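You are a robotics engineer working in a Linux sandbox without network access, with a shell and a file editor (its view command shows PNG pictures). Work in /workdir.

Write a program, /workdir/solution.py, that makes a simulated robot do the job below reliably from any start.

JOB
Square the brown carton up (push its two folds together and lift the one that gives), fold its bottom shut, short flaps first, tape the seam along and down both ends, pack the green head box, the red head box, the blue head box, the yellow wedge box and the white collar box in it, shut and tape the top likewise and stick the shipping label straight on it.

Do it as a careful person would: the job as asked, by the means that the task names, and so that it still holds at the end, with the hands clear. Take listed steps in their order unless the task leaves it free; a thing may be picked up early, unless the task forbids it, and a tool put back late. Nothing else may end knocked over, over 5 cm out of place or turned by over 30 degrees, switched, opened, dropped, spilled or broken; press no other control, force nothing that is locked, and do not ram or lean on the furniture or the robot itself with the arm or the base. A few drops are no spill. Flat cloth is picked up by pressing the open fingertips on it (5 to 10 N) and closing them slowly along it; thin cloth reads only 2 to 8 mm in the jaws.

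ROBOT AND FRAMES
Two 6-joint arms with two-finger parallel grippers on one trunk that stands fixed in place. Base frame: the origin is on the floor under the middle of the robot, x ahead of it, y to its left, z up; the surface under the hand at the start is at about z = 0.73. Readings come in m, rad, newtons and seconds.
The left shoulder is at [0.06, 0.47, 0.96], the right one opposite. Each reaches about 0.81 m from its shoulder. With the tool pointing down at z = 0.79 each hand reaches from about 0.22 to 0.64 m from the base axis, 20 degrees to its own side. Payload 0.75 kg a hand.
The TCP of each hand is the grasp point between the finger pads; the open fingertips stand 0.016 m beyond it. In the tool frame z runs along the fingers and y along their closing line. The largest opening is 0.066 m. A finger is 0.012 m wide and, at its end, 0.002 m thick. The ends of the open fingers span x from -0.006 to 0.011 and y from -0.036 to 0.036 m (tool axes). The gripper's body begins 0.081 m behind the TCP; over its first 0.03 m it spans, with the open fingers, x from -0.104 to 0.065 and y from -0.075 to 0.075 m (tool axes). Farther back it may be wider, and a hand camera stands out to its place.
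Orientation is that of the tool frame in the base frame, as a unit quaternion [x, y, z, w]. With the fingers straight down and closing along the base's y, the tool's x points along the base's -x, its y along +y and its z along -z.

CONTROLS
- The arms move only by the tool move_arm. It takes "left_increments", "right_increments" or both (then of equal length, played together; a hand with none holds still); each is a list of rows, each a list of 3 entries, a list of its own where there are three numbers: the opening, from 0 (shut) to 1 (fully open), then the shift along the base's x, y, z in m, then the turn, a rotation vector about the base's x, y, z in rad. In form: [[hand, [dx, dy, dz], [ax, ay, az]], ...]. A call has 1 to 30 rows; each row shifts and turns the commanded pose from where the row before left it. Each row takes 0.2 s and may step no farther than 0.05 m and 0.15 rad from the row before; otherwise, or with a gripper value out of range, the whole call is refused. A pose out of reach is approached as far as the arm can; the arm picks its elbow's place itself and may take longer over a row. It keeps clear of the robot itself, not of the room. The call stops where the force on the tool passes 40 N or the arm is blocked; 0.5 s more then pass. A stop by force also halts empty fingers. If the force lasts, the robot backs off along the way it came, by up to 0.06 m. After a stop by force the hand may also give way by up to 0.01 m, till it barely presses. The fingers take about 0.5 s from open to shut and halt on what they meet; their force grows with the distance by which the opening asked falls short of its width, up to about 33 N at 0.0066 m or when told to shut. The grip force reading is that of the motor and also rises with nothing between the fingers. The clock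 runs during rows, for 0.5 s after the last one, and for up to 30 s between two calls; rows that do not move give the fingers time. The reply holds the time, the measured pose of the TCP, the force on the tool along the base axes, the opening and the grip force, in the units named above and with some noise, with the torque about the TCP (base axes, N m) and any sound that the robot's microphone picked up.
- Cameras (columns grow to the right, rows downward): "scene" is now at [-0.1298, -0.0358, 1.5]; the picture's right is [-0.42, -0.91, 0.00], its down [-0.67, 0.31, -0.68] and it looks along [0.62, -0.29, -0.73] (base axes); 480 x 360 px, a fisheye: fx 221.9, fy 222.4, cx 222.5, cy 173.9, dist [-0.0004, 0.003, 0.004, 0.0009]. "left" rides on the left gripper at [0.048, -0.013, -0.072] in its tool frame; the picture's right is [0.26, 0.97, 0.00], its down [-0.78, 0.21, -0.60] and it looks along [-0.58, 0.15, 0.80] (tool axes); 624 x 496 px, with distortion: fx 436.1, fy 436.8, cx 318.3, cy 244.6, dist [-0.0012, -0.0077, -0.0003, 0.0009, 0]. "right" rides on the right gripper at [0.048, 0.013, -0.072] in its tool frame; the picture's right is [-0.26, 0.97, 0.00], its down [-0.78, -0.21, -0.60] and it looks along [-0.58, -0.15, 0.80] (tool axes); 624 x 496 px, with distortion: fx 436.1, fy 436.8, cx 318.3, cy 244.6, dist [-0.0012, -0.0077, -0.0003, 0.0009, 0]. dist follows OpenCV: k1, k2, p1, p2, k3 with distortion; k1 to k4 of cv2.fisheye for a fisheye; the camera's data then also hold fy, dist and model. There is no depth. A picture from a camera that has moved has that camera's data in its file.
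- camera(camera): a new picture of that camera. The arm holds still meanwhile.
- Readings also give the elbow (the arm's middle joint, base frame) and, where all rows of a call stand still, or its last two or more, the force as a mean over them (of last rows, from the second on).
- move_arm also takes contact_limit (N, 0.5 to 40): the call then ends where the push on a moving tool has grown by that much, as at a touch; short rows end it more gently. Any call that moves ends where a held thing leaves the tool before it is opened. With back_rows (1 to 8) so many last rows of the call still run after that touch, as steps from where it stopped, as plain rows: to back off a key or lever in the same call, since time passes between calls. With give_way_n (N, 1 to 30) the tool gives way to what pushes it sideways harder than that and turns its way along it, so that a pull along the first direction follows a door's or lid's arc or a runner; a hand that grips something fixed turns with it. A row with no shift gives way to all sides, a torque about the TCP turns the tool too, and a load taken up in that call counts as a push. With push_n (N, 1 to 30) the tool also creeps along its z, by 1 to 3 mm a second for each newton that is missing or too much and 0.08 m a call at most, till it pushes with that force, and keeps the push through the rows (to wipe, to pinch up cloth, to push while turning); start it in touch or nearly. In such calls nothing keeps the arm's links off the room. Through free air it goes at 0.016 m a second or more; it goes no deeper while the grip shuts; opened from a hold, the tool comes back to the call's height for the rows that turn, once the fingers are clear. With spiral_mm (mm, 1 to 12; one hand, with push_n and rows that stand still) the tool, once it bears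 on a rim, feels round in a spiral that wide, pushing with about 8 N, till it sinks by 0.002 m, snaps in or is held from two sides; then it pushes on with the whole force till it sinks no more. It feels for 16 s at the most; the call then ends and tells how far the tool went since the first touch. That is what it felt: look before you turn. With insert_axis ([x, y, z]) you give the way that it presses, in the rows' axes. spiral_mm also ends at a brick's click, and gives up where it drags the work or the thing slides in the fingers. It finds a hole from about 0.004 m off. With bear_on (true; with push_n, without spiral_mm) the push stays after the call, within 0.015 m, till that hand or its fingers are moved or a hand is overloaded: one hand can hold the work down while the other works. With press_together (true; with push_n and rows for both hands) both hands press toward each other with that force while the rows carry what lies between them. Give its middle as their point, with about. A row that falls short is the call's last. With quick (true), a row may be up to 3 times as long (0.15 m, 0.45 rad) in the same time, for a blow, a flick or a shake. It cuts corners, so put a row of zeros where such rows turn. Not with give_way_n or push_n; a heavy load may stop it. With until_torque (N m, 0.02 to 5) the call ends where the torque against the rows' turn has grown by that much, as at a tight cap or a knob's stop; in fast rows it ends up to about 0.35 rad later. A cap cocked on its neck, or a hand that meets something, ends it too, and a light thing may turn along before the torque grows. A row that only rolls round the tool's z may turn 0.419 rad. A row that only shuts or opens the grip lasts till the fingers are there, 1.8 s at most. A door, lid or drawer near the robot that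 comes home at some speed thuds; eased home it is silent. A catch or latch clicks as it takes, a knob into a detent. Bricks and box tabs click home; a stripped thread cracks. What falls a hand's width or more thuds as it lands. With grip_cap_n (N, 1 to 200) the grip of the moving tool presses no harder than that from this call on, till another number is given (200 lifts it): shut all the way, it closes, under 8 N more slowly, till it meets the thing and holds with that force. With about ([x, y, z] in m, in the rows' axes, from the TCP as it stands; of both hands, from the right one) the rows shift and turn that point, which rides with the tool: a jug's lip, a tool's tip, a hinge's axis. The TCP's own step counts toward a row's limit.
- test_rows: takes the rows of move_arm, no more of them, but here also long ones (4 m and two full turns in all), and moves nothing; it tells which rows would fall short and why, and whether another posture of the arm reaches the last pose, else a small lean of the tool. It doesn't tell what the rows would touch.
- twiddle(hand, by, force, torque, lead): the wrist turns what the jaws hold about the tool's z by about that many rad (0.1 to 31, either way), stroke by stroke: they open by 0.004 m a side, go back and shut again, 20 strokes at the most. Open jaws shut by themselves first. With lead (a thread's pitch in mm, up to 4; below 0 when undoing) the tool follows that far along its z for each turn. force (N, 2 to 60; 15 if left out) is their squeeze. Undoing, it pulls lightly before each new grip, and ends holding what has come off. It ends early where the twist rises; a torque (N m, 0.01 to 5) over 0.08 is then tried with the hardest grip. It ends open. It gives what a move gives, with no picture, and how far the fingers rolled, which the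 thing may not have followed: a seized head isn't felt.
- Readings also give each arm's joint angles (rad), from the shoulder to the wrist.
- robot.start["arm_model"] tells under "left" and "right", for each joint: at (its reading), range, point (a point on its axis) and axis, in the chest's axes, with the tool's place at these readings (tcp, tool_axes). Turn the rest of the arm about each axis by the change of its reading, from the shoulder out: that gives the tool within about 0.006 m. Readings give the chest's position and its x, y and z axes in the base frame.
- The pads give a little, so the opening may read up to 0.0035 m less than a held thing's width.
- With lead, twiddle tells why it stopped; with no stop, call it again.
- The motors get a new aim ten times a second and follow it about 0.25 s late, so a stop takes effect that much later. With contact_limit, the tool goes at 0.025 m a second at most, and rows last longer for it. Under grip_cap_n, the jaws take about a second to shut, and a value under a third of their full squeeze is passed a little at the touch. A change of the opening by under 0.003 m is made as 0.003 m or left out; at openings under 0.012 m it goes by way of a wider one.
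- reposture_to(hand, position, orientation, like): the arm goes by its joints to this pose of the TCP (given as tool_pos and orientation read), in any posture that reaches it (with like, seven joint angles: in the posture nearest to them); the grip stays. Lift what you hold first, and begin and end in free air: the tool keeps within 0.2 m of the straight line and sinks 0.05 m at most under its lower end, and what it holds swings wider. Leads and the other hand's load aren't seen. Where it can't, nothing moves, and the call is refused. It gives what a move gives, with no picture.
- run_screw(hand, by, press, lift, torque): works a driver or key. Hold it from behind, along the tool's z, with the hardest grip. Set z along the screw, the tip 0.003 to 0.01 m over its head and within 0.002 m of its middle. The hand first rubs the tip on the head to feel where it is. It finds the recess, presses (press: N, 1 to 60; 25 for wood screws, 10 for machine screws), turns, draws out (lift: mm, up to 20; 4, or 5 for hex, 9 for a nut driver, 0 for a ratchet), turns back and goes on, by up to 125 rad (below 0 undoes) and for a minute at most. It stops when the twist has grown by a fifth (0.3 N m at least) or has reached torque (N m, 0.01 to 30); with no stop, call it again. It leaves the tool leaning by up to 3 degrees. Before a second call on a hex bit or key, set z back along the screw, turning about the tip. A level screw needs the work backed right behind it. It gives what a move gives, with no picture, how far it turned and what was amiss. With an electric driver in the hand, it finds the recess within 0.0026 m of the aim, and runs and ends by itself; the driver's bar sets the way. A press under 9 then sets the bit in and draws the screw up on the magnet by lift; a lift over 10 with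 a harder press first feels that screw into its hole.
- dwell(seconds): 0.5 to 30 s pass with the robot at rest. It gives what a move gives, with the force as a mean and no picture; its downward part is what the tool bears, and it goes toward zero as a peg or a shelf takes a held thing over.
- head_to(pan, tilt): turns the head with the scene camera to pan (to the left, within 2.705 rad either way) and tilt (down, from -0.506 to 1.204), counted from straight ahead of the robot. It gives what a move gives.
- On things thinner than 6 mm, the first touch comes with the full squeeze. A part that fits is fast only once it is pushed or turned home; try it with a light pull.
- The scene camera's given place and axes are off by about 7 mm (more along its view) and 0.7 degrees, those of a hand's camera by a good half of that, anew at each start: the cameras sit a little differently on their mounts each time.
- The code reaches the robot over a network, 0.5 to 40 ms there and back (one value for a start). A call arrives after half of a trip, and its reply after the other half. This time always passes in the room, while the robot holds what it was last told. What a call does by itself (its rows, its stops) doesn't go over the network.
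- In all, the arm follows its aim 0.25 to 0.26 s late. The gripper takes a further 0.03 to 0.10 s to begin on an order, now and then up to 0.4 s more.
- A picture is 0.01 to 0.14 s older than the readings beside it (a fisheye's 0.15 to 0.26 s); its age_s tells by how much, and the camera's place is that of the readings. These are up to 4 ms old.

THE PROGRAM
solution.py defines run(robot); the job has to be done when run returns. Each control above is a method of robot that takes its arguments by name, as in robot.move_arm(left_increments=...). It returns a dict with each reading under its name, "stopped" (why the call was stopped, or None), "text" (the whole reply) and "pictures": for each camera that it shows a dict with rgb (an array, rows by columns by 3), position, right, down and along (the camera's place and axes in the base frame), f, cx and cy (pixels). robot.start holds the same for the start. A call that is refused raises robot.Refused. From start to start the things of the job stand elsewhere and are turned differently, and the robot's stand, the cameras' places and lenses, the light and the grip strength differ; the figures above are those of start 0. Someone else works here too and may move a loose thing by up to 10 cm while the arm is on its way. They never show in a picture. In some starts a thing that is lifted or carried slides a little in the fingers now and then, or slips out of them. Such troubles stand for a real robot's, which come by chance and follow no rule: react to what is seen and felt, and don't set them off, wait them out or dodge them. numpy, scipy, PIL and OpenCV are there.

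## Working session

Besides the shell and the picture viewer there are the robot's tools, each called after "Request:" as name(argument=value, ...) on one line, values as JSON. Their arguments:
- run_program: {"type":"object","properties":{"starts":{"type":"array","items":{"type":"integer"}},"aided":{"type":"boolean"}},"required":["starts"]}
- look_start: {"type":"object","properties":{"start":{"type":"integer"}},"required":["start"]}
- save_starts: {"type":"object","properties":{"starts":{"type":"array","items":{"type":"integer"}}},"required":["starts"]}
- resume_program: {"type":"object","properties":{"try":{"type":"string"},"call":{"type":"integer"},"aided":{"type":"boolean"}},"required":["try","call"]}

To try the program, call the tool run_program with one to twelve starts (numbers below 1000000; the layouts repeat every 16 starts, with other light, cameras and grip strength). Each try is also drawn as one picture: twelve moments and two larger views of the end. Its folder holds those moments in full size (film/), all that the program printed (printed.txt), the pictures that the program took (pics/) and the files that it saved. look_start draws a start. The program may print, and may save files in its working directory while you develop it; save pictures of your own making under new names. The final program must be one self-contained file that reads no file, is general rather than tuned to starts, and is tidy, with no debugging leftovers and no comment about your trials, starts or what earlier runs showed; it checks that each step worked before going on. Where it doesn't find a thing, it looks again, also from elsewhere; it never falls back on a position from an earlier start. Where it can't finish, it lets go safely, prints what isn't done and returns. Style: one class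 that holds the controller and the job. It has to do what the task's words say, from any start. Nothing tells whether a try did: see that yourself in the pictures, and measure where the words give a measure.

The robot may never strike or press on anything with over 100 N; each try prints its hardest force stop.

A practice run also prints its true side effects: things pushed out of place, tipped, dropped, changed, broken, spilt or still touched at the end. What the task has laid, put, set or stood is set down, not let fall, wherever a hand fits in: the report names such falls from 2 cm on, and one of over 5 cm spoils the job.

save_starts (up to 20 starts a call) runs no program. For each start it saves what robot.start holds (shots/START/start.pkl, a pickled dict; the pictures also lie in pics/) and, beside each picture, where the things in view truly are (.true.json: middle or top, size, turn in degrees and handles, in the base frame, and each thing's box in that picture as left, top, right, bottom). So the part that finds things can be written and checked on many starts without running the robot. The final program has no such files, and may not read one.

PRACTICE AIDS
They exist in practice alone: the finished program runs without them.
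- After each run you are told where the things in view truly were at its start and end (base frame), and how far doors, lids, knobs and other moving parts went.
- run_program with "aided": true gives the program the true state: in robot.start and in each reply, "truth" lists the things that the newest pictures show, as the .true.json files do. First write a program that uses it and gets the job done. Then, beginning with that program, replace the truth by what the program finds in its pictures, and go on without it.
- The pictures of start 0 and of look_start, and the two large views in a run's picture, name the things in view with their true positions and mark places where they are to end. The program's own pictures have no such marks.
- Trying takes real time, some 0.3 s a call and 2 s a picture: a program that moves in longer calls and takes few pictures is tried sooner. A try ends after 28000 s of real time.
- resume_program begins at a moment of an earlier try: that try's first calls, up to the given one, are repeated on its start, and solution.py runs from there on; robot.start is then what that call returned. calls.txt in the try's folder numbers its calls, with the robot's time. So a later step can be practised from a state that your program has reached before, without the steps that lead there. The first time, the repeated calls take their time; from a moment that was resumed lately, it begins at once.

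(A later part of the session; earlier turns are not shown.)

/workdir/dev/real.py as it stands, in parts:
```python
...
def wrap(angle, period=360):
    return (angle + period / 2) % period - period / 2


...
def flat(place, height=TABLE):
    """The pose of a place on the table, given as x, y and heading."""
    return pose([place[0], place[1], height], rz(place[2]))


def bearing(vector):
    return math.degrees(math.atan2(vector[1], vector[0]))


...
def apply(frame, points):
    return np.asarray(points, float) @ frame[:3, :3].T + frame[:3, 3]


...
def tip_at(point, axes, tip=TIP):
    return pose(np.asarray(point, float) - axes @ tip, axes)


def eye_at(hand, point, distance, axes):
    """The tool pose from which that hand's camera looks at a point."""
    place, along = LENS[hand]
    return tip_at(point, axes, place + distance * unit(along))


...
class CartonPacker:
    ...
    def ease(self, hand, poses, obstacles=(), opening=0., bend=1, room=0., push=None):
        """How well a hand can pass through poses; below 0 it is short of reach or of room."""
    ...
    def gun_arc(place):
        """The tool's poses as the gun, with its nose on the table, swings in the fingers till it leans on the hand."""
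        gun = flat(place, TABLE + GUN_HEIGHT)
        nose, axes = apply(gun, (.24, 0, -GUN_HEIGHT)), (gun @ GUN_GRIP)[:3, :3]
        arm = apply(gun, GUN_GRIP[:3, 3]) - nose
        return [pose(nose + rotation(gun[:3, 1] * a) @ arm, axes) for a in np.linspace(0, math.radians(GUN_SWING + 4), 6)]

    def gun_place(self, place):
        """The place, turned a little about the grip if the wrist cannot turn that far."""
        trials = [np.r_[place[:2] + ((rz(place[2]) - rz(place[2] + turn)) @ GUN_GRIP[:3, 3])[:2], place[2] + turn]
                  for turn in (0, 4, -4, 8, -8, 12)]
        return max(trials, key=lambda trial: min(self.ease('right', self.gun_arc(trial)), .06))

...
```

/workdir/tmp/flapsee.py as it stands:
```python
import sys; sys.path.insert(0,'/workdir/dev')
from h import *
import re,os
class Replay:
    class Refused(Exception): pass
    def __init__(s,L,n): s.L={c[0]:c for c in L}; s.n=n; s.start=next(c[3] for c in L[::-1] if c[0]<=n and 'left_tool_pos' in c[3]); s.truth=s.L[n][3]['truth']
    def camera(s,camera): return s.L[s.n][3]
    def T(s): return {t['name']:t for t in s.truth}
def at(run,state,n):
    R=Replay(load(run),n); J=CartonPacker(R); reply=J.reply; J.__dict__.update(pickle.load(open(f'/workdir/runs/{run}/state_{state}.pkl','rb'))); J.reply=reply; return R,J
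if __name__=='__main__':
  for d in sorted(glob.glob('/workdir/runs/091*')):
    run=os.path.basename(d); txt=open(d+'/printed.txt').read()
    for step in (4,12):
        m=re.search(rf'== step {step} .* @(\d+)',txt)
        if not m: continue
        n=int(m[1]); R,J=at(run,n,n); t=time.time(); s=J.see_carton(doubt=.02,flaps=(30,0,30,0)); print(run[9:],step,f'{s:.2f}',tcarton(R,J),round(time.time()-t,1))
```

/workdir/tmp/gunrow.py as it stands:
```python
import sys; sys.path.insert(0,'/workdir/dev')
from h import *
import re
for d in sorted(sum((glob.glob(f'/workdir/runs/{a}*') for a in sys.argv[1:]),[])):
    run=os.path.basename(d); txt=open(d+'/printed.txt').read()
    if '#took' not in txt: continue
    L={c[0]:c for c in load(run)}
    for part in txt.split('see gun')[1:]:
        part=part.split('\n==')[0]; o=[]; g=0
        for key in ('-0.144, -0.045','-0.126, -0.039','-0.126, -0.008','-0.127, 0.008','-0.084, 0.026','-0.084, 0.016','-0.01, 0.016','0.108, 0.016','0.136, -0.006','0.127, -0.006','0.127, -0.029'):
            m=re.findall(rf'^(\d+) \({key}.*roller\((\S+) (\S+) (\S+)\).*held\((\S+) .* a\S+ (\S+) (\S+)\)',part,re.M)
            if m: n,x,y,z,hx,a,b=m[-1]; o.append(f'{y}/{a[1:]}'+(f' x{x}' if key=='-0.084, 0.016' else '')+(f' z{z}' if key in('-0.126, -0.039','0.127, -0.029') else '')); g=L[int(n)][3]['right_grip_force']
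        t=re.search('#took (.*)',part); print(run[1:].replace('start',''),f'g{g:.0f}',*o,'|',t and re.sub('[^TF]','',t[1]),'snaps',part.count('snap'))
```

```bash
cd /workdir; cat dev/h.py dev/x.py; cat t.sh; python3 tmp/gunrow.py 098; ls; ls tries 2>/dev/null | tail -20
```

```text
"""development harness for the real program"""
import pickle, os, time, glob, traceback, numpy as np, cv2
import warnings; warnings.filterwarnings("ignore")
import real; from real import *
import harness
from harness import load
np.set_printoptions(precision=3,suppress=True,linewidth=200)
NAMES={'green':'green head box','red':'red head box','blue':'blue head box','yellow':'yellow wedge box','white':'white collar box','label':'shipping label','carton':'brown carton','gun':'red tape gun'}
f=lambda v,k=1000:' '.join(f'{x*k:.0f}' for x in v)
LIMIT=1500; STOP=99
class Enough(BaseException): pass
class Rec(harness.Rec):
    def __getattr__(s,name):
        if name=='Refused': return s.r.Refused
        fn=getattr(s.r,name)
        def call(**kw):
            r=fn(**kw); s.n+=1
            if r.get('time_s',0)>LIMIT: print('FAILED time limit'); raise Enough()
            if 'truth' in r: s.truth=r['truth']
            pickle.dump((s.n,name,kw,r),s.f); s.f.flush()
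            if r.get('stopped') and 'contact_limit' not in kw: print(f'   [{s.n}] stopped:',r['stopped'][:110])
            for k in r:
                if 'out of reach' in k: print(f'   [{s.n}]',k[:10],'SHORT',str(r[k])[:90])
            if r.get('heard'): print(f'   [{s.n}] heard',r['heard'])
            return r
        return call
def true_place(R,k):
    t=R.T().get(NAMES[k])
    if t and k=='carton': print('   ',tcarton(R,R.J))
    if t: return np.r_[(t['handles'][0] if k=='gun' else t['centre'])[:2],t['yaw']+{'carton':180,'label':90}.get(k,0)]
def err(R,J,k):
    t=true_place(R,k); p=J.places.get(k)
    return '?' if t is None or p is None else f'{(p[0]-t[0])*1000:.0f},{(p[1]-t[1])*1000:.0f},{wrap(p[2]-t[2],180 if k in BOXES else 360):.0f}'
def tcarton(R,J):
    try: C,sh,fl=harness.true_carton(R)
    except Exception: return 'true?'
    x=C[:3,0]*np.sign(C[1,0]); hd=np.degrees(np.arctan2(x[1],x[0])); E=J.carton_pose(J.places['carton'],J.corner)
    up='b' if C[2,2]<0 else 't'; sh=90 if sh is None else sh
    tilt=np.degrees(np.arccos(min(1,np.abs(C[2,:3]).max())))
    return f"true({f(C[:3,3])} h{hd:.0f} c{sh:.0f} t{tilt:.0f}) {up}[{' '.join(f'{fl[w+up]:.0f}' if w+up in fl else '?' for w in ('brfl' if (C[:3,1]@rz(hd)[:,1])<0 else 'frbl'))}] err({f(E[:3,3]-C[:3,3])} h{J.places['carton'][2]-hd:.0f}) est c{J.corner:.0f} [{f(J.upper,1)}]"
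def show(view,layers,gain=1.3):
    im=np.clip(view['rgb'][...,::-1]*gain,0,255).astype(np.uint8).copy(); im[view['blind']>0]//=2; im[...,2][view['blind']>0]+=50
    for c,parts in layers:
        for poly,*_ in contours(view,view['pose'],parts,.02): cv2.polylines(im,[np.round(np.clip(poly,-9000,9000)*16).astype(np.int32)],True,(0,255,0),1,shift=4)
    return im
DRY=False
def begin(robot,run=None,n=None):
    R=Rec(robot); R.J=J=CartonPacker(R); t0=time.time()
    if run:
        p=sorted(glob.glob(f'/workdir/runs/{run}*/state_{n}.pkl'),key=len)[0]; J.__dict__.update(pickle.load(open(p,'rb'))); R.n=n
        if np.ndim(J.taped)==0: J.taped=np.full(6,bool(J.taped))
    def mark(name=''):
        pickle.dump({k:v for k,v in J.__dict__.items() if k!='robot' and not callable(v)},open(f'state_{R.n}.pkl','wb')); print(f'== {name} @{R.n} t={J.reply.get("time_s")} real={time.time()-t0:.0f}')
        if name.startswith(f'step {STOP} '): raise Enough()
    def rep(tag='',hands=HANDS):
        print(R.n,tag,*[f"{h[0].upper()}({f(apply(J.tool(h),TIP))}) e({f(-J.miss(h)[:3])}) F({f(J.reply[h+'_wrist_force'],1)}) w{J.width(h)*1000:.0f}" for h in hands],'|',gunrep(R,J) if len(J.load['right'])>9 else tcarton(R,J))
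    see=J.see_carton
    def see_carton(*a,**k):
        m=see(*a,**k); print(R.n,'see',f'{m:.2f}',tcarton(R,J)); return m
    J.see_carton=see_carton
    seeg=J.see_gun
    def see_gun(*a):
        m=seeg(*a); print(R.n,'see gun',gunrep(R,J),'in hand',f(difference(GUN_GRIP,inverse(J.in_hand))[:3]),f(difference(GUN_GRIP,inverse(J.in_hand))[3:],57.3)); return m
    J.see_gun=see_gun
    ref=J.refind
    def refind(view,name,**k):
        ok=ref(view,name,**k)
        if view['camera']!='scene' or not ok or name=='carton': print(R.n,'refind',name,view['camera'],ok,f(J.places[name][:2]),round(J.places[name][2]),'err',err(R,J,name))
        return ok
    J.refind=refind
    if DRY:
        robot.bind(J); J.see_gun=J.see_carton=lambda *a,**k:1.; J.look=lambda c:None; J.refind=lambda v,n,**k:True
        def touch(hand,expected,*a,**k): J.glide({hand:expected}); return 0.
        J.touch=touch
    real.REP=rep; real.MARK=mark; real.TRACE=lambda e:print('   at',R.n,[f'{f.name}:{f.lineno}' for f in traceback.extract_tb(e.__traceback__)][1:])
    return R,J,mark,rep
def gunrep(R,J):
    try: G=harness.true_gun(R,J.tool('right')@J.in_hand)
    except Exception: G=None
    if G is None: return 'gun?'
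    W=J.rim()
    try: C=harness.true_carton(R)[0]; x=C[:3,0]*np.sign(C[1,0]); W=pose(C[:3,3]+UP*.048,rz(bearing(x)))
    except Exception: pass
    E=J.tool('right')@J.in_hand; g=inverse(W)@G
    return f"roller({f(apply(g,ROLLER))}) psi{np.degrees(np.arctan2(g[0,0],-g[2,0])):.0f} ax({f(g[:3,2],100)}) est-true({f(W[:3,:3].T@(apply(E,ROLLER)-apply(G,ROLLER)))}) held({f((inverse(G)@J.tool('right'))[:3,3])} a{f(difference(turned(aim(0)),inverse(G)@J.tool('right'))[3:],57.3)})"
def boxes(R,J):
    for k in BOXES:
        t=R.T().get(NAMES[k])
        if t and t['centre'][0]<.42 and abs(t['centre'][1]+.075)<.12: print('    ',k,f(apply(inverse(J.rim()),t['centre'])),round(wrap(t['yaw']-J.places['carton'][2],180)),t['tilt'])
def ends(J):
    W=J.rim(); J.grip['left']=J.grip['right']=1
    J.go('left',eye_at('left',apply(W,(.11,0,-.02)),.2,W[:3,:3]@aim(180,25))); J.look('left')
    J.go('right',eye_at('right',apply(W,(-.11,0,-.02)),.2,W[:3,:3]@aim(0,25))); J.look('right')
_plan=real.plan
def plan_(start,goal,gap,room):
    a,b=gap(start),gap(goal)
    if min(a,b)<-.003: print('#gap',f'{a*1e3:.0f} {b*1e3:.0f}',[f'{f.name}:{f.lineno}' for f in traceback.extract_stack() if 'real' in f.filename][-3:-1])
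    return _plan(start,goal,gap,room)
real.plan=plan_
def auto(robot):
    """begin from whichever saved state has this time and these joints"""
    import re
    t=robot.start['time_s']
    if not t: return begin(robot)
    for p in sorted(glob.glob('/workdir/runs/*/printed.txt'))[::-1]:
        for n,tt in re.findall(r'^==.*@(\d+) t=([\d.]+)',open(p).read(),re.M):
            if abs(float(tt)-t)<3:
                s=pickle.load(open(os.path.dirname(p)+f'/state_{n}.pkl','rb'))
                if all(np.abs(np.array(s['reply'][h+'_joint angles'])-robot.start[h+'_joint angles']).max()<.004 for h in HANDS):
                    print('from',p,n); return begin(robot,os.path.basename(os.path.dirname(p)),int(n))
from h import *
import h
def run(robot):
    if 'Dry' in str(robot):
        R,J,mark,rep=begin(robot,'090_start0',53); J.see_packed=lambda *a:True; J.see_label=lambda s:(1,np.zeros(3)); real.match=lambda *a:0
        J.places['carton']=SQUARING.copy(); J.push_folds(); J.overbend(); J.corner=90; J.work(3); return
    h.STOP=99
    R,J,mark,rep=auto(robot)
    try: J.work(3 if R.n else 0)
    except Enough: pass
    ends(J); J.park(); R.head_to(pan=2.5,tilt=-.4)
#!/bin/bash
# t.sh RUN : troubles of each start of a run
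for d in $(ls -d /workdir/runs/$1*); do echo "## $(basename $d) $(grep -E '^== step' $d/printed.txt | tail -1 | cut -c4-70) opened:$(grep -c '^== opened' $d/printed.txt)"
grep -h -E '^Trouble|^   at|#took|^FAILED|^The cart' $d/printed.txt | sed -E "s/a move was cut short //; s/\(the readings.*//; s/; the commanded.*//; s/, 'require:[0-9]*'//; s/, 'glide:[0-9]*'//; s/'//g; s/Trouble with /! /; s/True/1/g; s/False/0/g; s/, /,/g; s/the force on the tool passed its limit/force/; s/out of reach,approached as far as the arm can/SHORT/" | awk '/^   at/{print p $0; p=""; next} /^!/{p=$0; next} {print}' | sed 's/  */ /g' | cut -c1-${W:-190} | uniq | head -${N:-6}; done
98_48 g33 -11/39 -7/39 z-38 -5/39 -7/39 -8/39 -2/38 x-85 -6/38 3/37 5/37 1/36 -1/36 z-39 | TTTTTTTTTF snaps 1
98_48 g33 -4/37 1/37 z-37 -3/38 -3/38 -4/39 -1/37 x-84 -7/37 1/36 4/32 31/31 12/32 z-44 | TTTTTFFFTF snaps 1
98_48 g33 -11/37 -3/37 z-40 -6/38 -9/39 -15/39 -3/36 x-92 2/35 2/35 4/35 5/34 6/34 z-43 | TTTTTTTTTF snaps 1
98_49 g31 -11/34 -8/35 z-30 -6/34 -8/35 -5/34 0/33 x-89 0/33 2/33 4/33 3/32 3/32 z-29 | TTTTTTTTTF snaps 1
98_49 g31 -4/39 1/39 z-30 -2/39 1/40 -5/40 8/38 x-92 6/37 1/38 2/38 2/37 -1/38 z-28 | TTTTTTFTTF snaps 1
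98_53 g21 -10/39 -7/40 z-41 -7/40 -15/41 -13/41 2/37 x-60 -2/38 5/39 -2/40 -0/37 -0/37 z-49 | TTTTTTTTFF snaps 1
98_53 g21 -11/40 -5/40 z-39 -10/42 -15/42 -10/42 -8/39 x-83 -5/39 0/39 -2/39 3/38 -2/38 z-51 | TTTTTTTFTT snaps 2
98_54 g23 -7/40 -1/39 z-39 4/39 -3/41 -9/42 -6/40 x-86 -7/40 2/38 -3/40 1/38 -2/39 z-46 | TTTTTTTTFF snaps 1
98_56 g22 -4/39 -1/39 z-39 -2/39 -12/42 -11/41 -13/40 x-88 -5/38 -1/37 5/38 8/37 -5/36 z-38 | TTTTTTTTTF snaps 1
98_56 g22 -8/39 -2/39 z-43 -6/40 -19/44 -22/44 -24/41 x-93 -1/37 -3/37 8/38 -6/37 -8/37 z-53 | TTFTTTTTTT snaps 4
98_56 g22 -9/38 -3/38 z-41 -16/42 -20/43 -24/43 -5/43 x-127 4/37 7/31 25/32 20/30 29/27 z17 | TTFTTFFFFF snaps 1
98_56 g22 -9/39 -3/39 z-43 -7/39 -15/43 -19/43 -24/41 x-86 -13/39 -14/38 2/38 7/36 -5/36 z-52 | TTFFTTTTTT snaps 3
98_56 g0 | None snaps 0
98_58 g32 -7/37 -4/37 z-40 -3/37 -7/38 -14/39 -8/36 x-80 -7/35 1/35 15/35 15/35 -0/34 z-36 | TTTTTFFTFF snaps 1
98_58 g33 -4/37 1/37 z-42 1/37 -3/38 -7/38 -6/35 x-86 -1/34 -1/33 20/33 11/33 5/33 z-32 | TTTTTTTTFF snaps 1
98_58 g33 -3/37 -3/36 z-40 -3/37 -11/39 -10/39 -11/37 x-90 -9/35 -3/34 18/34 22/31 8/31 z-47 | TTTTTTFTTT snaps 2
98_60 g26 -7/37 -0/37 z-37 0/37 -7/39 -8/39 -9/38 x-87 2/36 -3/37 -1/37 -3/35 -4/35 z-39 | TTTTTTTTTF snaps 1
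98_60 g26 -6/36 3/36 z-36 -1/37 -8/39 -7/39 -1/35 x-81 2/35 5/35 2/34 4/34 1/33 z-48 | TTTTTTTTTT snaps 2
dev
f.sh
fl.sh
g.sh
mk.sh
mont.py
p.sh
pics
q.sh
runs
shots
solution.py
src
start0
t.sh
tmp
tools_view.py
v.sh
z.sh
```

```bash
cd /workdir; cat tmp/ed.py; cat tmp/nud.py; cat tmp/gunrow.py; cat dev/dr.py; sed -n 1,132p src/20_kin.py
```

```text
def edit(p,*pairs):
    p='/workdir/src/'+p; s=open(p).read()
    for a,b in zip(pairs[::2],pairs[1::2]):
        assert s.count(a)==1,(p,s.count(a),a)
        s=s.replace(a,b)
    open(p,'w').write(s)
from flapsee import *
R,J=at('096_start19',419,419); J.offsets={h:np.zeros(6) for h in HANDS}
def why(hand,fr,push=None,op=JAW):
    q=solve(hand,fr)
    if q is None: return 'none'
    a=q if push is None else J.order(hand,q,push)
    return f'{margin(a)-.06:.2f},{a[4]-.25:.2f},{30*(clearance(hand,a,op,BODY)-BODY_ROOM):.2f}'
for pl in [(.276,-.083,89),(.28,-.105,93),(.28,-.14,95),(.285,-.18,98),(.297,-.075,92),(.29,-.22,102)]:
    print(pl)
    for hand,tw,tilt,z in [('left',180,50,.05),('left',180,50,.07),('left',180,60,.07),('left',180,40,.07),('left',180,70,.07),('right',180,28,.05),('right',180,22,.07)]:
        fr=lambda out:flat(pl)@tip_at((LENGTH/2+out,0,z),aim(tw,tilt))
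        print('  ',hand,tilt,z,why(hand,fr(.035)),why(hand,fr(.008),flat(pl)[:3,0]*-5),end=';')
    print()
L={c[0]:c for c in load('096_start16')}
for n in (471,472,473,474,475,476,523,524,525):
    c=L[n]; r=c[3]; print(n,c[1],[k[:5] for k in c[2]],*[(np.round(r[h+'_tool_pos'],3),np.round(r[h+'_wrist_force']),np.round(r[h+'_joint angles'],2)) for h in HANDS if any(h in k for k in c[2]) or c[2].get('hand')==h])
print(np.round([np.r_[r[1],r[2]] for r in L[474][2]['left_increments'][:6]],3))
import sys; sys.path.insert(0,'/workdir/dev')
from h import *
import re
for d in sorted(sum((glob.glob(f'/workdir/runs/{a}*') for a in sys.argv[1:]),[])):
    run=os.path.basename(d); txt=open(d+'/printed.txt').read()
    if '#took' not in txt: continue
    L={c[0]:c for c in load(run)}
    for part in txt.split('see gun')[1:]:
        part=part.split('\n==')[0]; o=[]; g=0
        for key in ('-0.144, -0.045','-0.126, -0.039','-0.126, -0.008','-0.127, 0.008','-0.084, 0.026','-0.084, 0.016','-0.01, 0.016','0.108, 0.016','0.136, -0.006','0.127, -0.006','0.127, -0.029'):
            m=re.findall(rf'^(\d+) \({key}.*roller\((\S+) (\S+) (\S+)\).*held\((\S+) .* a\S+ (\S+) (\S+)\)',part,re.M)
            if m: n,x,y,z,hx,a,b=m[-1]; o.append(f'{y}/{a[1:]}'+(f' x{x}' if key=='-0.084, 0.016' else '')+(f' z{z}' if key in('-0.126, -0.039','0.127, -0.029') else '')); g=L[int(n)][3]['right_grip_force']
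        t=re.search('#took (.*)',part); print(run[1:].replace('start',''),f'g{g:.0f}',*o,'|',t and re.sub('[^TF]','',t[1]),'snaps',part.count('snap'))
"""ideal-kinematics stand-in: python3 dev/dr.py [v]"""
import sys,re,os,io,contextlib; sys.dont_write_bytecode=True; sys.path.insert(0,'/workdir/dev')
import h; from h import *
class Dry:
    class Refused(Exception): pass
    def __init__(s): s.start=s.state=pickle.load(open('/workdir/shots/0/start.pkl','rb')); s.worst={}; s.t=0; s.last=.022
    def bind(s,J): s.J=J; s.state=dict(J.reply,heard='rip'); s.cmd=dict(J.sent); s.state.pop('truth',None)
    def q(s,h): return np.delete(np.array(s.state[h+'_joint angles']),2)
    def put(s,h,T,q):
        J=s.J; s.state=dict(s.state); s.cmd[h]=T
        q2=q-(J.order(h,q,J.push[h])-q+J.error(h,q)); T=forward(h,q2)@inverse(forward(h,q))@T
        s.state[h+'_tool_pos']=T[:3,3]; s.state[h+'_orientation']=Rotation.from_matrix(T[:3,:3]).as_quat(); s.state[h+'_joint angles']=np.insert(q2,2,0); s.state[h+'_wrist_force']=-J.push[h]; s.state['stopped']=None; s.state['text']=''; s.state['time_s']=round(s.t)
    def move_arm(s,**kw):
        s.t+=.5+.2*max(len(kw.get(h+'_increments',[])) for h in HANDS)
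        where='/'.join(f'{f.name}:{f.lineno}' for f in traceback.extract_stack() if 'real' in f.filename and f.name not in('play','move','glide','send'))
        for h in HANDS:
            for i,(g,d,a) in enumerate(kw.get(h+'_increments',[])):
                assert np.linalg.norm(d)<=.05 and np.linalg.norm(a)<=.15 and 0<=g<=1,(g,d,a)
                T=moved(s.cmd[h],np.r_[d,a]); q0=s.q(h); q=solve(h,T,q0)
                assert q is not None and margin(q)>-.05,('DRY out of reach',where,h,i,T[:3,3],None if q is None else np.degrees(q).round())
                m=min(margin(q),abs(q[4])-.1)
                if m<.1 and m<s.worst.get((where,h),(9,))[0]: s.worst[where,h]=(round(m,2),np.degrees(q).round())
                if np.abs(q-q0).max()>.6: print('DRY jump',where,h,np.degrees(q0).round(),np.degrees(q).round())
                s.put(h,T,q); s.state[h+'_width']=max(g*.066,s.between(h) if g==0 else 0)
        return s.state
    def between(s,h):
        J=s.J; p=s.cmd[h][:3,3]
        if len(J.load[h]): return s.last
        for k,q in J.places.items():
            if k in BOXES and np.linalg.norm(p-np.r_[q[:2],.75])<.035: s.last=BOXES[k][1]; return s.last
            if k=='gun' and np.linalg.norm(p-np.r_[q[:2],.755])<.07: s.last=.022; return .022
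        return 0
    def reposture_to(s,hand,position,orientation,like):
        T=pose(position,Rotation.from_quat(orientation).as_matrix()); s.put(hand,T,solve(hand,T,np.delete(like,2))); return s.state
    def dwell(s,**kw): s.t+=kw['seconds']; return s.state
    def head_to(s,**kw): return s.state
if __name__=='__main__':
    os.makedirs('/tmp/dry',exist_ok=True); os.chdir('/tmp/dry'); h.DRY=True; import x
    D=Dry(); b=io.StringIO()
    try:
        with contextlib.redirect_stdout(b): x.run(D)
        print('dry ok',D.t)
    finally:
        print('\n'.join(l for l in b.getvalue().split('\n') if 'DRY' in l or l.startswith('#') or len(sys.argv)>1))
        for k,v in D.worst.items(): print('tight',*k,*v)


# Kinematics.

def chain(hand, q):
    """The tool's pose, and a point on each joint's axis with its direction."""
    s, d = -SIDE[hand], np.degrees(q)
    waist = rz(s * d[0])
    elbow = SHOULDER[hand] + waist @ ry(d[1] + math.degrees(ELBOW_BEND))[:, 2] * UPPER_ARM
    forearm = waist @ ry(d[1] + d[2])
    wrist = elbow + forearm[:, 2] * FOREARM
    palm = forearm @ rz(s * d[3]) @ ry(d[4])
    points = np.array([SHOULDER[hand], SHOULDER[hand], elbow, elbow, wrist, wrist])
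    axes = np.array([s * UP, waist[:, 1], waist[:, 1], s * forearm[:, 2], palm[:, 1], s * palm[:, 2]])
    return pose(wrist + palm[:, 2] * TOOL, palm @ rz(s * d[5])), points, axes


def forward(hand, q):
    return chain(hand, q)[0]


def solve(hand, frame, near=None, bend=1):
    """Joint angles for a tool pose, or None: those nearest to near, else those with the wrist bent that way."""
    s, wrist = -SIDE[hand], frame[:3, 3] - frame[:3, 2] * TOOL - SHOULDER[hand]
    reach = np.linalg.norm(wrist)
    if not .05 < reach < UPPER_ARM + FOREARM - 1e-4:
        return None
    waist, pitch = math.atan2(wrist[1], wrist[0]), math.acos(wrist[2] / reach)
    upper = pitch - math.acos((UPPER_ARM ** 2 + reach ** 2 - FOREARM ** 2) / (2 * UPPER_ARM * reach))
    fore = pitch + math.acos((FOREARM ** 2 + reach ** 2 - UPPER_ARM ** 2) / (2 * FOREARM * reach))
    m = (rz(math.degrees(waist)) @ ry(math.degrees(fore))).T @ frame[:3, :3]
    found = []
    for b in (bend,) if near is None else (1, -1):
        q = np.array([s * waist, upper - ELBOW_BEND, fore - upper + ELBOW_BEND,
                      s * math.atan2(b * m[1, 2], b * m[0, 2]), b * math.acos(np.clip(m[2, 2], -1, 1)),
                      s * math.atan2(b * m[2, 1], -b * m[2, 0])])
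        if near is None:
            return q
        q[[3, 5]] += 2 * np.pi * np.round((near - q)[[3, 5]] / (2 * np.pi))
        found.append(q)
    return min(found, key=lambda q: np.abs(q - near).sum())


def margin(q):
    """How far the joints are from their limits and the elbow from being straight."""
    return -1. if q is None else min(np.min(q - LIMITS[:, 0]), np.min(LIMITS[:, 1] - q), q[2] - .55)


def gravity(hand, q):
    """The torque of the arm's own weight on each joint."""
    tool, points, axes = chain(hand, q)
    shoulder, elbow, wrist = points[::2]
    masses = ((.8, shoulder + .7 * (elbow - shoulder), 2), (.7, (elbow + wrist) / 2, 3),
              (1., wrist + .085 * tool[:3, 2] - .008 * tool[:3, 0], 6))
    torque = np.zeros(6)
    for mass, middle, joints in masses:
        arm = middle - points[:joints]
        torque[:joints] += 9.81 * mass * (arm[:, 0] * axes[:joints, 1] - arm[:, 1] * axes[:joints, 0])
    return torque


def hand_balls(opening):
    finger = FINGER_BALLS + [0, opening / 2, 0, 0]
    return np.vstack([finger, finger * [1, -1, 1, 1], PALM_BALLS])


def arm_balls(hand, q, balls):
    """Middles and radii of balls that cover the arm, with the given ones at its tool."""
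    tool, points, _ = chain(hand, q)
    shoulder, elbow, wrist = points[::2]
    shares = np.arange(6)[:, None] / 6
    middles = [apply(tool, balls[:, :3]), elbow + shares * (wrist - elbow), shoulder + shares[4:] * (elbow - shoulder)]
    return np.vstack(middles), np.r_[balls[:, 3], .055, .045, .04, .04, .04, .04, .05, .05]


def distances(points, boxes):
    """The signed distance from each point to the nearest of the boxes."""
    frames, halves = np.array([frame for frame, _ in boxes]), np.array([half for _, half in boxes])
    excess = np.abs((points - frames[:, None, :3, 3]) @ frames[:, :3, :3]) - halves[:, None]
    return (np.linalg.norm(np.maximum(excess, 0), axis=2) + np.minimum(excess.max(2), 0)).min(0)


def clearance(hand, q, opening, boxes):
    points, radii = arm_balls(hand, q, hand_balls(opening))
    return (distances(points, boxes) - radii).min()


def plan(start, goal, gap, room):
    """Joint-space waypoints whose gap to the surroundings is room, and near the ends as wide as they allow."""
    ends = ((start, gap(start)), (goal, gap(goal)))
    random = np.random.default_rng(0)

    def apart(a, b):
        return np.linalg.norm((a - b) * STRIDE, axis=-1)

    def free(a, b):
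        steps = np.linspace(a, b, int(apart(a, b) / .03) + 2)[1:]
        return all(gap(q) >= min(room, *(g - .002 + .08 * apart(q, end) for end, g in ends)) for q in steps)

    if free(start, goal):
        return [start, goal]
    trees = ([[start]], [[goal]])
    for attempt in range(2000):
        q = start + (goal - start) * random.random() + random.normal(size=6) * (.25 + attempt * .001) / STRIDE ** .5
        q = np.clip(q, LIMITS[:, 0] + .1, LIMITS[:, 1] - .1)
        if abs(q[4]) < .3 or q[4] * start[4] < 0 and q[4] * goal[4] < 0 or margin(q) < 0:
            continue
        halves = []
        for tree in trees:
            branch = tree[apart(np.array([b[-1] for b in tree]), q).argmin()]
            short = branch[-1] + (q - branch[-1]) * min(1, .15 / apart(branch[-1], q))
            if free(branch[-1], q):
                tree.append(branch + [q])
                halves.append(tree[-1])
            elif abs(short[4]) > .15 and free(branch[-1], short):
                tree.append(branch + [short])
        if len(halves) == 2:
            break
    else:
        return None
    way = halves[0] + halves[1][-2::-1]
    for _ in range(25):
        (i, u), (j, v) = (divmod(share, 1) for share in np.sort(random.random(2)) * (len(way) - 1))
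        i, j = int(i), int(j)
        a, b = way[i] + u * (way[i + 1] - way[i]), way[j] + v * (way[j + 1] - way[j])
        if i < j and min(abs(a[4]), abs(b[4])) > .15 and free(a, b):
            way = way[:i + 1] + [a, b] + way[j + 1:]
    kept = [0]
    while kept[-1] < len(way) - 1:
        i = kept[-1]
        kept.append(next((j for j in range(len(way) - 1, i + 1, -1) if free(way[i], way[j])), i + 1))
    return [way[i] for i in kept]
```

```bash
cd /workdir; cat src/10_geom.py
```

```text
# Geometry.

def unit(v):
    return np.asarray(v, float) / np.linalg.norm(v)


def cos(degrees):
    return math.cos(math.radians(degrees))


def sin(degrees):
    return math.sin(math.radians(degrees))


def rx(a):
    return np.array([[1, 0, 0], [0, cos(a), -sin(a)], [0, sin(a), cos(a)]])


def ry(a):
    return np.array([[cos(a), 0, sin(a)], [0, 1, 0], [-sin(a), 0, cos(a)]])


def rz(a):
    return np.array([[cos(a), -sin(a), 0], [sin(a), cos(a), 0], [0, 0, 1]])


def rotvec(matrix):
    return Rotation.from_matrix(matrix).as_rotvec()


def rotation(vector):
    return cv2.Rodrigues(np.array(vector, float))[0]


def wrap(angle, period=360):
    return (angle + period / 2) % period - period / 2


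def pose(position=(0, 0, 0), axes=None):
    frame = np.eye(4)
    frame[:3, 3] = position
    if axes is not None:
        frame[:3, :3] = axes
    return frame


def turned(axes):
    return pose(axes=axes)


def flat(place, height=TABLE):
    """The pose of a place on the table, given as x, y and heading."""
    return pose([place[0], place[1], height], rz(place[2]))


def bearing(vector):
    return math.degrees(math.atan2(vector[1], vector[0]))


def inverse(frame):
    return pose(-frame[:3, :3].T @ frame[:3, 3], frame[:3, :3].T)


def apply(frame, points):
    return np.asarray(points, float) @ frame[:3, :3].T + frame[:3, 3]


def shifted(frame, step):
    return pose(frame[:3, 3] + step, frame[:3, :3])


def nudged(frame, twist):
    return frame @ pose(twist[:3], rotation(twist[3:]))


def difference(a, b):
    """The shift and the rotation vector from pose a to pose b."""
    return np.r_[b[:3, 3] - a[:3, 3], rotvec(b[:3, :3] @ a[:3, :3].T)]


def moved(frame, twist):
    return pose(frame[:3, 3] + twist[:3], rotation(twist[3:]) @ frame[:3, :3])


def blend(a, b, share):
    return moved(a, difference(a, b) * share)


def aim(toward, tilt=0, roll=0):
    """Tool axes: straight down, leaned by tilt to point toward a heading, then rolled."""
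    return rz(toward) @ ry(180 - tilt) @ rz(roll)


def tip_at(point, axes, tip=TIP):
    return pose(np.asarray(point, float) - axes @ tip, axes)


def eye_at(hand, point, distance, axes):
    """The tool pose from which that hand's camera looks at a point."""
    place, along = LENS[hand]
    return tip_at(point, axes, place + distance * unit(along))


# Shapes are lists of convex parts, each an array of its corners.

CUBE = np.array([[x, y, z] for x in (-.5, .5) for y in (-.5, .5) for z in (-.5, .5)])


def slab(size, middle=(0, 0, 0)):
    return CUBE * size + middle


def drum(middle, radius, low, high):
    return np.array([[radius * cos(a), radius * sin(a), z] for a in range(0, 360, 15) for z in (low, high)]) + middle


def placed(frame, parts):
    return [apply(frame, part) for part in parts]


def bounds(frame, parts):
    """A box round parts that are given in a frame, as its pose and half its size."""
    low, high = np.vstack(parts).min(0), np.vstack(parts).max(0)
    return frame @ pose((low + high) / 2), (high - low) / 2


def region(low, high):
    return bounds(pose(), [low, high])


def carton_parts(corner=90., upper=(0, 0, 0, 0), lower=(0, 0, 0, 0)):
    """Walls and flaps about the carton's middle, in the order -y, -x, +y, +x; a flap is shut at 90 degrees."""
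    long, short = X * LENGTH, np.array([-cos(corner), sin(corner), 0]) * WIDTH
    ring = np.array([long, 0 * long, short, short + long]) - (long + short) / 2
    parts = []
    for k in range(4):
        run = ring[(k + 1) % 4] - ring[k]
        size = np.linalg.norm(run)
        wall = pose(ring[k] + run / 2, rz(bearing(run))) @ pose(Y * BOARD / 2)
        half = HEIGHT / 2 - .004 * (k % 2)
        parts.append(apply(wall, slab((size, BOARD, 2 * half))))
        for end, angle in ((1, upper[k]), (-1, lower[k])):
            hinge = wall @ pose(UP * end * half, rx(end * angle))
            parts.append(apply(hinge, slab((size - .006, BOARD, FLAP), UP * end * FLAP / 2)))
    return parts


def lying_pose(place, corner):
    """The carton lying on a long wall, whose middle is at the place and whose left fold is toward its heading."""
    return flat(place, TABLE + BOARD) @ pose([-cos(corner) * WIDTH / 2, 0, sin(corner) * WIDTH / 2], rx(90))


def gun_layers(frame):
    handle = np.vstack([slab((.134, .022, .022), X * .002), slab((.134, .013, .031), X * .002)])
    span = apply(pose((.197, .005, 0), rz(-64.5)), slab((.098, .001, .048)))
    return [('red', placed(frame, [handle, drum(ROLL, .0375, .025, .026)])),
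            ('brown', placed(frame, [drum(ROLL, .053, -.0255, .0255), span, drum(ROLLER, .013, -.024, .024)]))]


def feeder_layers(place):
    """The place is that of the label; its heading leads from the loose end to the feeder."""
    label = slab((*LABEL, .0002), UP * FEEDER[2])
    body = slab(FEEDER, (.026, 0, FEEDER[2] / 2))
    return [('paper', placed(flat(place), [label])), ('grey', placed(flat(place), [label, body]))]


def box_layers(name, place, floor=TABLE):
    return [(name, placed(flat(place, floor), [slab(BOXES[name], UP * BOXES[name][2] / 2)]))]
```

```bash
cd /workdir/tmp; cat > nud2.py <<'E'
from flapsee import *
R,J=at('096_start19',419,419); J.offsets={h:np.zeros(6) for h in HANDS}
def track_of(place,to):
    shift = to - place
    swerve = np.clip(wrap(bearing(shift) - (place[2] + to[2]) / 2, 180), -4, 4)
    track = [place]
    for share in np.linspace(0, 1, 11)[1:]:
        heading = place[2] + shift[2] * share + 6 * swerve * share * (1 - share)
        step = rz((heading + track[-1][2]) / 2)[:2, 0] * np.hypot(*shift[:2]) / 10
        track.append(np.r_[track[-1][:2] - step, heading])
    return track
def behind(place,tilt,lean,out=0.): return flat(place)@tip_at((LENGTH/2+.008+out,0,.068+out),rx(lean)@aim(180,tilt))
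ways=[('right',28,0),('right',22,0),('right',28,12),('right',28,-12),('left',50,0),('left',42,0),('left',50,12),('left',50,-12),('left',42,12),('left',50,22)]
print(ways)
for pl in [(.26,-.08,92),(.271,-.083,89),(.271,-.083,96),(.28,-.08,85),(.28,-.105,93),(.27,-.14,95),(.28,-.14,95),(.285,-.18,98),(.297,-.075,92),(.31,-.075,92),(.29,-.2,102)]:
    tr=track_of(np.array(pl),TAPING); push=flat(TAPING)[:3,0]*-5
    print(pl,[len(list(takewhile(lambda p:J.ease(h,[behind(p,t,l,.018)],opening=JAW)>0 and J.ease(h,[behind(p,t,l)],opening=JAW,push=push)>0,tr))) for h,t,l in ways], tr[-1].round(3))
E
python3 nud2.py; cd ..; grep -h -B1 -A1 '#nudge' runs/098*/printed.txt | grep -v '^--' | cut -c1-130 | head -60
```

```text
[('right', 28, 0), ('right', 22, 0), ('right', 28, 12), ('right', 28, -12), ('left', 50, 0), ('left', 42, 0), ('left', 50, 12), ('left', 50, -12), ('left', 42, 12), ('left', 50, 22)]
(0.26, -0.08, 92) [0, 0, 0, 0, 2, 2, 11, 0, 11, 11] [  0.291  -0.231 103.   ]
(0.271, -0.083, 89) [0, 0, 0, 0, 6, 3, 11, 1, 11, 11] [  0.297  -0.23  103.   ]
(0.271, -0.083, 96) [0, 0, 0, 0, 7, 3, 11, 0, 11, 11] [  0.297  -0.23  103.   ]
(0.28, -0.08, 85) [0, 0, 0, 0, 7, 5, 11, 3, 11, 11] [  0.297  -0.229 103.   ]
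(0.28, -0.105, 93) [0, 0, 0, 0, 8, 5, 11, 0, 11, 11] [  0.297  -0.23  103.   ]
(0.27, -0.14, 95) [0, 11, 0, 2, 3, 1, 11, 0, 11, 11] [  0.291  -0.231 103.   ]
(0.28, -0.14, 95) [0, 11, 0, 11, 5, 1, 11, 0, 11, 11] [  0.297  -0.23  103.   ]
(0.285, -0.18, 98) [11, 11, 11, 11, 2, 0, 11, 0, 11, 11] [  0.297  -0.23  103.   ]
(0.297, -0.075, 92) [0, 0, 0, 0, 9, 9, 11, 7, 11, 11] [  0.307  -0.229 103.   ]
(0.31, -0.075, 92) [0, 0, 0, 0, 9, 10, 11, 8, 11, 11] [  0.32  -0.23 103.  ]
(0.29, -0.2, 102) [11, 11, 11, 11, 0, 0, 11, 0, 11, 11] [  0.297  -0.23  103.   ]
== step 12 folding the top shut @440 t=781.7 real=1372
#nudge left 50 9
447 see 0.90 true(297 -200 780 h95 c88 t0) t[53 97 53 89] err(-3 0 0 h0) est c90 [53 92 53 92]
#nudge right 28 11
454 see 0.94 true(301 -239 780 h96 c88 t0) t[53 97 53 89] err(-6 0 0 h4) est c90 [53 92 53 92]
== step 12 folding the top shut @705 t=1237.1 real=1947
#nudge left 50 9
712 see 0.89 true(293 -200 780 h99 c90 t0) t[52 96 53 87] err(-1 2 -0 h-0) est c90 [53 92 53 92]
#nudge right 28 11
718 see 0.94 true(299 -237 780 h102 c90 t0) t[52 96 53 87] err(-0 2 -0 h1) est c90 [53 92 53 92]
== step 12 folding the top shut @473 t=840.8 real=1427
#nudge left 50 9
479 see 0.92 true(293 -198 780 h97 c88 t0) t[53 97 53 89] err(-1 1 -0 h0) est c90 [53 92 53 92]
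#nudge right 28 11
486 see 0.95 true(298 -235 780 h98 c88 t0) t[53 97 53 89] err(-5 -0 -0 h4) est c90 [53 92 53 92]
== step 13 taping the top @539 t=986.5 real=1701
#nudge right 28 11
546 see 0.90 true(318 -357 780 h96 c87 t0) t[90 97 90 ?] err(-1 -2 0 h2) est c90 [90 90 90 90]
== step 12 folding the top shut @582 t=1028.1 real=1649
#nudge left 50 2
588 see 0.90 true(271 -90 780 h91 c87 t0) t[53 ? 53 89] err(-6 -3 0 h-0) est c90 [53 92 53 92]
#nudge left 42 2
593 see 0.90 true(273 -106 780 h93 c87 t0) t[53 ? 53 89] err(-6 -4 0 h0) est c90 [53 92 53 92]
#nudge left 50 1
Trouble with taping the top: the carton cannot be pushed
600 see 0.82 true(273 -106 780 h93 c87 t0) t[53 ? 53 89] err(-4 4 0 h-1) est c90 [53 92 53 92]
#nudge left 42 2
605 see 0.91 true(273 -113 780 h93 c87 t0) t[53 ? 53 89] err(-6 -3 -0 h0) est c90 [53 92 53 92]
#nudge left 50 1
Trouble with taping the top: the carton cannot be pushed
612 see 0.82 true(273 -113 780 h93 c87 t0) t[53 ? 53 89] err(-3 3 -0 h-1) est c90 [53 92 53 92]
#nudge left 42 2
617 see 0.90 true(274 -120 780 h94 c87 t0) t[53 ? 53 89] err(-6 -4 0 h-0) est c90 [53 92 53 92]
#nudge left 50 1
Trouble with taping the top: the carton cannot be pushed
624 see 0.83 true(274 -120 780 h94 c87 t0) t[53 ? 53 89] err(-3 4 0 h-1) est c90 [53 92 53 92]
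#nudge left 50 1
Trouble with taping the top: the carton cannot be pushed
631 see 0.83 true(274 -120 780 h94 c87 t0) t[53 ? 53 89] err(-4 4 0 h-1) est c90 [53 92 53 92]
#nudge left 50 1
Trouble with taping the top: the carton cannot be pushed
== step 12 folding the top shut @658 t=1122.0 real=1779
#nudge left 50 7
#gap -8 204 ['nudge:1463', 'park:1063']
664 see 0.89 true(283 -173 780 h97 c88 t0) t[53 97 53 89] err(-0 5 -0 h0) est c90 [53 92 53 92]
#nudge right 28 11
673 see 0.90 true(296 -238 780 h100 c88 t0) t[53 97 53 89] err(-1 2 -0 h4) est c90 [53 92 53 92]
795 see 0.85 true(283 -192 780 h98 c88 t0) t[90 ? 90 90] err(1 7 0 h-0) est c90 [90 90 90 90]
#nudge right 28 11
802 see 0.91 true(293 -238 780 h101 c88 t0) t[90 ? 90 90] err(-2 3 0 h2) est c90 [90 90 90 90]
== step 12 folding the top shut @661 t=1129.5 real=1919
#nudge left 50 8
#gap -7 206 ['nudge:1463', 'park:1063']
668 see 0.90 true(289 -188 780 h99 c88 t0) t[53 96 53 89] err(-1 2 0 h-0) est c90 [53 92 53 92]
#nudge right 28 11
676 see 0.93 true(298 -235 780 h100 c88 t0) t[53 96 53 89] err(-1 1 0 h2) est c90 [53 92 53 92]
== step 12 folding the top shut @524 t=905.3 real=1508
#nudge left 50 9
530 see 0.91 true(291 -202 780 h95 c88 t0) t[53 95 53 89] err(1 2 0 h1) est c90 [53 92 53 92]
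#nudge right 28 11
```

```bash
cd /workdir/tmp; cat > lk.py <<'E'
from flapsee import *
R,J=at('096_start19',419,419); J.offsets={h:np.zeros(6) for h in HANDS}
for hand,p in [('left',(.45,.25)),('left',(.45,0)),('left',(.42,.05)),('left',(.4,0)),('right',(.5,-.25)),('right',(.45,-.25)),('right',(.5,-.55)),('right',(.3,-.62)),('right',(.3,-.7)),('right',(.33,-.65))]:
    point=np.array([*p,TABLE]); toward=bearing(point-SHOULDER[hand])
    print(hand,p,round(J.ease(hand,[eye_at(hand,point,.4,aim(0))],FURNITURE,JAW),2),[round(J.ease(hand,[eye_at(hand,point,.4,aim(toward+turn,tilt))],FURNITURE,JAW),2) for tilt in (-5,10,25) for turn in (0,30,-30)])
print()
for p in [(.25,-.648),(.3,-.6),(.35,-.7),(.3,-.45),(.4,-.5),(.3,-.35)]:
    o=[]
    for hd in range(-180,180,30):
        pl=np.r_[p,hd]; g=J.gun_place(pl)
        o.append(f"{hd}:{J.ease('right',[eye_at('right', apply(flat(pl), (.09, 0, GUN_HEIGHT)), .24, aim(hd))]):.1f}/{J.ease('right',J.gun_arc(g)):.1f}")
    print(p,*o)
E
python3 lk.py; cd ..; grep -n -B12 -A6 'cannot reach' runs/098_start62/printed.txt | cut -c1-200 | head -60
```

```text
left (0.45, 0.25) 0.85 [np.float64(0.73), np.float64(0.73), np.float64(0.74), np.float64(0.61), np.float64(0.82), np.float64(0.68), np.float64(0.18), np.float64(0.54), np.float64(0.4)]
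left (0.45, 0) -0.08 [np.float64(0.56), np.float64(0.27), np.float64(0.58), np.float64(0.75), np.float64(0.82), np.float64(0.82), np.float64(0.14), np.float64(0.53), np.float64(0.44)]
left (0.42, 0.05) 0.49 [np.float64(0.65), np.float64(0.59), np.float64(0.67), np.float64(0.72), np.float64(0.87), np.float64(0.78), np.float64(0.14), np.float64(0.53), np.float64(0.45)]
left (0.4, 0) 0.15 [np.float64(0.61), np.float64(0.5), np.float64(0.64), np.float64(0.73), np.float64(0.89), np.float64(0.79), np.float64(0.14), np.float64(0.53), np.float64(0.44)]
right (0.5, -0.25) 0.83 [np.float64(0.71), np.float64(0.73), np.float64(0.68), np.float64(0.72), np.float64(0.78), np.float64(0.83), np.float64(0.21), np.float64(0.5), np.float64(0.58)]
right (0.45, -0.25) 0.85 [np.float64(0.73), np.float64(0.74), np.float64(0.73), np.float64(0.61), np.float64(0.68), np.float64(0.82), np.float64(0.18), np.float64(0.4), np.float64(0.54)]
right (0.5, -0.55) 0.86 [np.float64(0.73), np.float64(0.74), np.float64(0.73), np.float64(0.61), np.float64(0.68), np.float64(0.82), np.float64(0.18), np.float64(0.4), np.float64(0.61)]
right (0.3, -0.62) 0.55 [np.float64(0.6), np.float64(0.6), np.float64(0.74), np.float64(0.33), np.float64(0.39), np.float64(0.6), np.float64(0.14), np.float64(0.3), np.float64(0.52)]
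right (0.3, -0.7) 0.71 [np.float64(0.67), np.float64(0.68), np.float64(0.76), np.float64(0.38), np.float64(0.44), np.float64(0.67), np.float64(0.08), np.float64(0.27), np.float64(0.54)]
right (0.33, -0.65) 0.63 [np.float64(0.66), np.float64(0.67), np.float64(0.76), np.float64(0.37), np.float64(0.43), np.float64(0.66), np.float64(0.08), np.float64(0.27), np.float64(0.53)]

(0.25, -0.648) -180:0.7/0.0 -150:0.7/0.0 -120:0.7/0.1 -90:0.7/0.1 -60:0.7/0.0 -30:0.7/0.0 0:0.6/0.1 30:0.6/0.1 60:0.6/0.2 90:0.6/-0.1 120:0.1/0.0 150:0.2/-0.1
(0.3, -0.6) -180:0.4/0.1 -150:0.7/0.3 -120:0.7/0.2 -90:0.7/0.1 -60:0.7/0.1 -30:0.7/0.0 0:0.7/0.1 30:0.6/0.1 60:0.6/0.2 90:0.6/0.3 120:0.3/0.3 150:-0.1/-0.0
(0.35, -0.7) -180:0.6/0.4 -150:0.8/0.4 -120:0.8/0.4 -90:0.8/0.3 -60:0.8/0.3 -30:0.7/0.2 0:0.7/0.3 30:0.7/0.3 60:0.7/0.4 90:0.7/0.5 120:0.2/0.2 150:0.1/0.1
(0.3, -0.45) -180:-0.1/-0.0 -150:0.4/0.2 -120:0.7/0.2 -90:0.7/0.1 -60:0.7/0.1 -30:0.6/0.0 0:0.6/-0.0 30:0.6/0.0 60:0.6/0.1 90:0.6/0.1 120:0.6/0.2 150:0.4/0.2
(0.4, -0.5) -180:0.0/0.1 -150:0.5/0.4 -120:0.7/0.4 -90:0.7/0.3 -60:0.7/0.2 -30:0.7/0.2 0:0.7/0.2 30:0.7/0.2 60:0.7/0.3 90:0.7/0.3 120:0.7/0.4 150:0.2/0.2
(0.3, -0.35) -180:0.2/0.1 -150:-0.0/0.0 -120:0.5/0.3 -90:0.7/0.2 -60:0.7/0.2 -30:0.7/0.1 0:0.7/0.1 30:0.7/0.0 60:0.7/0.1 90:0.6/0.1 120:0.6/0.2 150:0.6/0.2
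97-275 see gun roller(-157 -14 53) psi-9 ax(3 100 -3) est-true(2 -2 0) held(49 -0 -9 a-2 -38 -0) in hand -4 -0 -3 -0 -28 -0
98-   [279] stopped: stopped in row 6 (right hand): the held thing left the tool; the commanded pose is now the measured one
99-Trouble with taping the bottom: a move was cut short (stopped in row 6 (right hand): the held thing left the tool; the commanded pose is now the measured one)
100-   at 279 ['tape_bottom:1987', 'seal:1968', 'tape:1741', 'roll:1715', 'glide:765', 'require:575']
101-   [280] stopped: stopped in row 1 (right hand): the held thing left the tool; the commanded pose is now the measured one
102-283 see 0.95 true(296 -233 854 h101 c87 t0) b[65 96 62 96] err(5 2 0 h-0) est c94 [51 92 52 92]
103-#gap -38 197 ['get_clear:2044', 'park:1063']
104-289 see 0.51 true(289 -17 854 h0 c90 t0) t[? ? ? ?] err(37 -186 0 h111) est c91 [51 92 52 92]
105-290 see 0.92 true(289 -17 854 h0 c90 t0) t[? ? ? ?] err(76 -108 0 h65) est c92 [51 92 52 92]
106-293 see 0.92 true(357 -129 854 h65 c87 t0) b[53 96 53 96] err(5 4 -0 h0) est c91 [52 92 52 92]
107-293 see 0.92 true(357 -129 854 h65 c87 t0) b[53 96 53 96] err(5 4 -0 h0) est c91 [52 92 52 92]
108-293 see 0.92 true(357 -129 854 h65 c87 t0) b[53 96 53 96] err(5 4 -0 h0) est c91 [53 92 53 92]
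109:Trouble with taping the bottom: the left hand cannot reach [ 0.27 -0.05  0.98]
110-   at 298 ['take_stock:2060', 'seek:978', 'go:821', 'require:575']
111-300 see 0.93 true(357 -128 854 h64 c90 t0) b[53 ? 53 96] err(8 3 0 h1) est c91 [53 92 53 92]
112-302 see 0.93 true(289 -17 854 h0 c90 t0) t[? ? ? ?] err(77 -106 0 h65) est c90 [53 92 53 92]
113-305 see 0.92 true(357 -129 854 h65 c87 t0) b[53 96 53 96] err(5 4 -0 h0) est c91 [52 92 52 92]
114-305 see 0.92 true(357 -129 854 h65 c87 t0) b[53 96 53 96] err(5 4 -0 h0) est c91 [52 92 52 92]
115-305 see 0.92 true(357 -129 854 h65 c87 t0) b[53 96 53 96] err(5 4 -0 h0) est c91 [53 92 53 92]
116:Trouble with taping the bottom: the left hand cannot reach [ 0.27 -0.05  0.98]
117-   at 310 ['take_stock:2060', 'seek:978', 'go:821', 'require:575']
118-312 see 0.93 true(356 -128 854 h64 c90 t1) b[53 ? 53 96] err(9 3 0 h1) est c91 [53 92 53 92]
119-314 see 0.93 true(289 -17 854 h0 c90 t0) t[? ? ? ?] err(76 -108 0 h65) est c91 [53 92 53 92]
120-317 see 0.92 true(357 -129 854 h65 c87 t0) b[53 96 53 96] err(5 4 -0 h0) est c91 [51 92 52 92]
121-317 see 0.92 true(357 -129 854 h65 c87 t0) b[53 96 53 96] err(5 4 -0 h0) est c91 [51 92 52 92]
122-317 see 0.92 true(357 -129 854 h65 c87 t0) b[53 96 53 96] err(5 4 -0 h0) est c91 [53 92 53 92]
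123:Trouble with taping the bottom: the left hand cannot reach [ 0.27 -0.05  0.98]
124-   at 322 ['take_stock:2060', 'seek:978', 'go:821', 'require:575']
125-324 see 0.93 true(356 -128 854 h64 c90 t1) b[53 ? 53 96] err(10 4 0 h1) est c90 [53 92 53 92]
126-326 see 0.93 true(289 -17 854 h0 c90 t0) t[? ? ? ?] err(77 -106 0 h65) est c90 [53 92 53 92]
127-329 see 0.92 true(357 -129 854 h65 c87 t0) b[53 96 53 96] err(5 4 -0 h0) est c91 [52 92 52 92]
128-329 see 0.92 true(357 -129 854 h65 c87 t0) b[53 96 53 96] err(5 4 -0 h0) est c91 [52 92 52 92]
129-329 see 0.92 true(357 -129 854 h65 c87 t0) b[53 96 53 96] err(5 4 -0 h0) est c91 [53 92 53 92]
130:Trouble with taping the bottom: the left hand cannot reach [ 0.27 -0.05  0.98]
131-   at 334 ['take_stock:2060', 'seek:978', 'go:821', 'require:575']
132-336 see 0.93 true(356 -128 854 h64 c90 t1) b[53 ? 53 96] err(9 3 0 h1) est c91 [53 92 53 92]
133-Not done: taping the bottom, standing the carton upright, packing the green box, packing the red box, packing the blue box, packing the yellow box, packing the white box, folding the top shut, tap
134-                                                                                                                                                                                                    
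```

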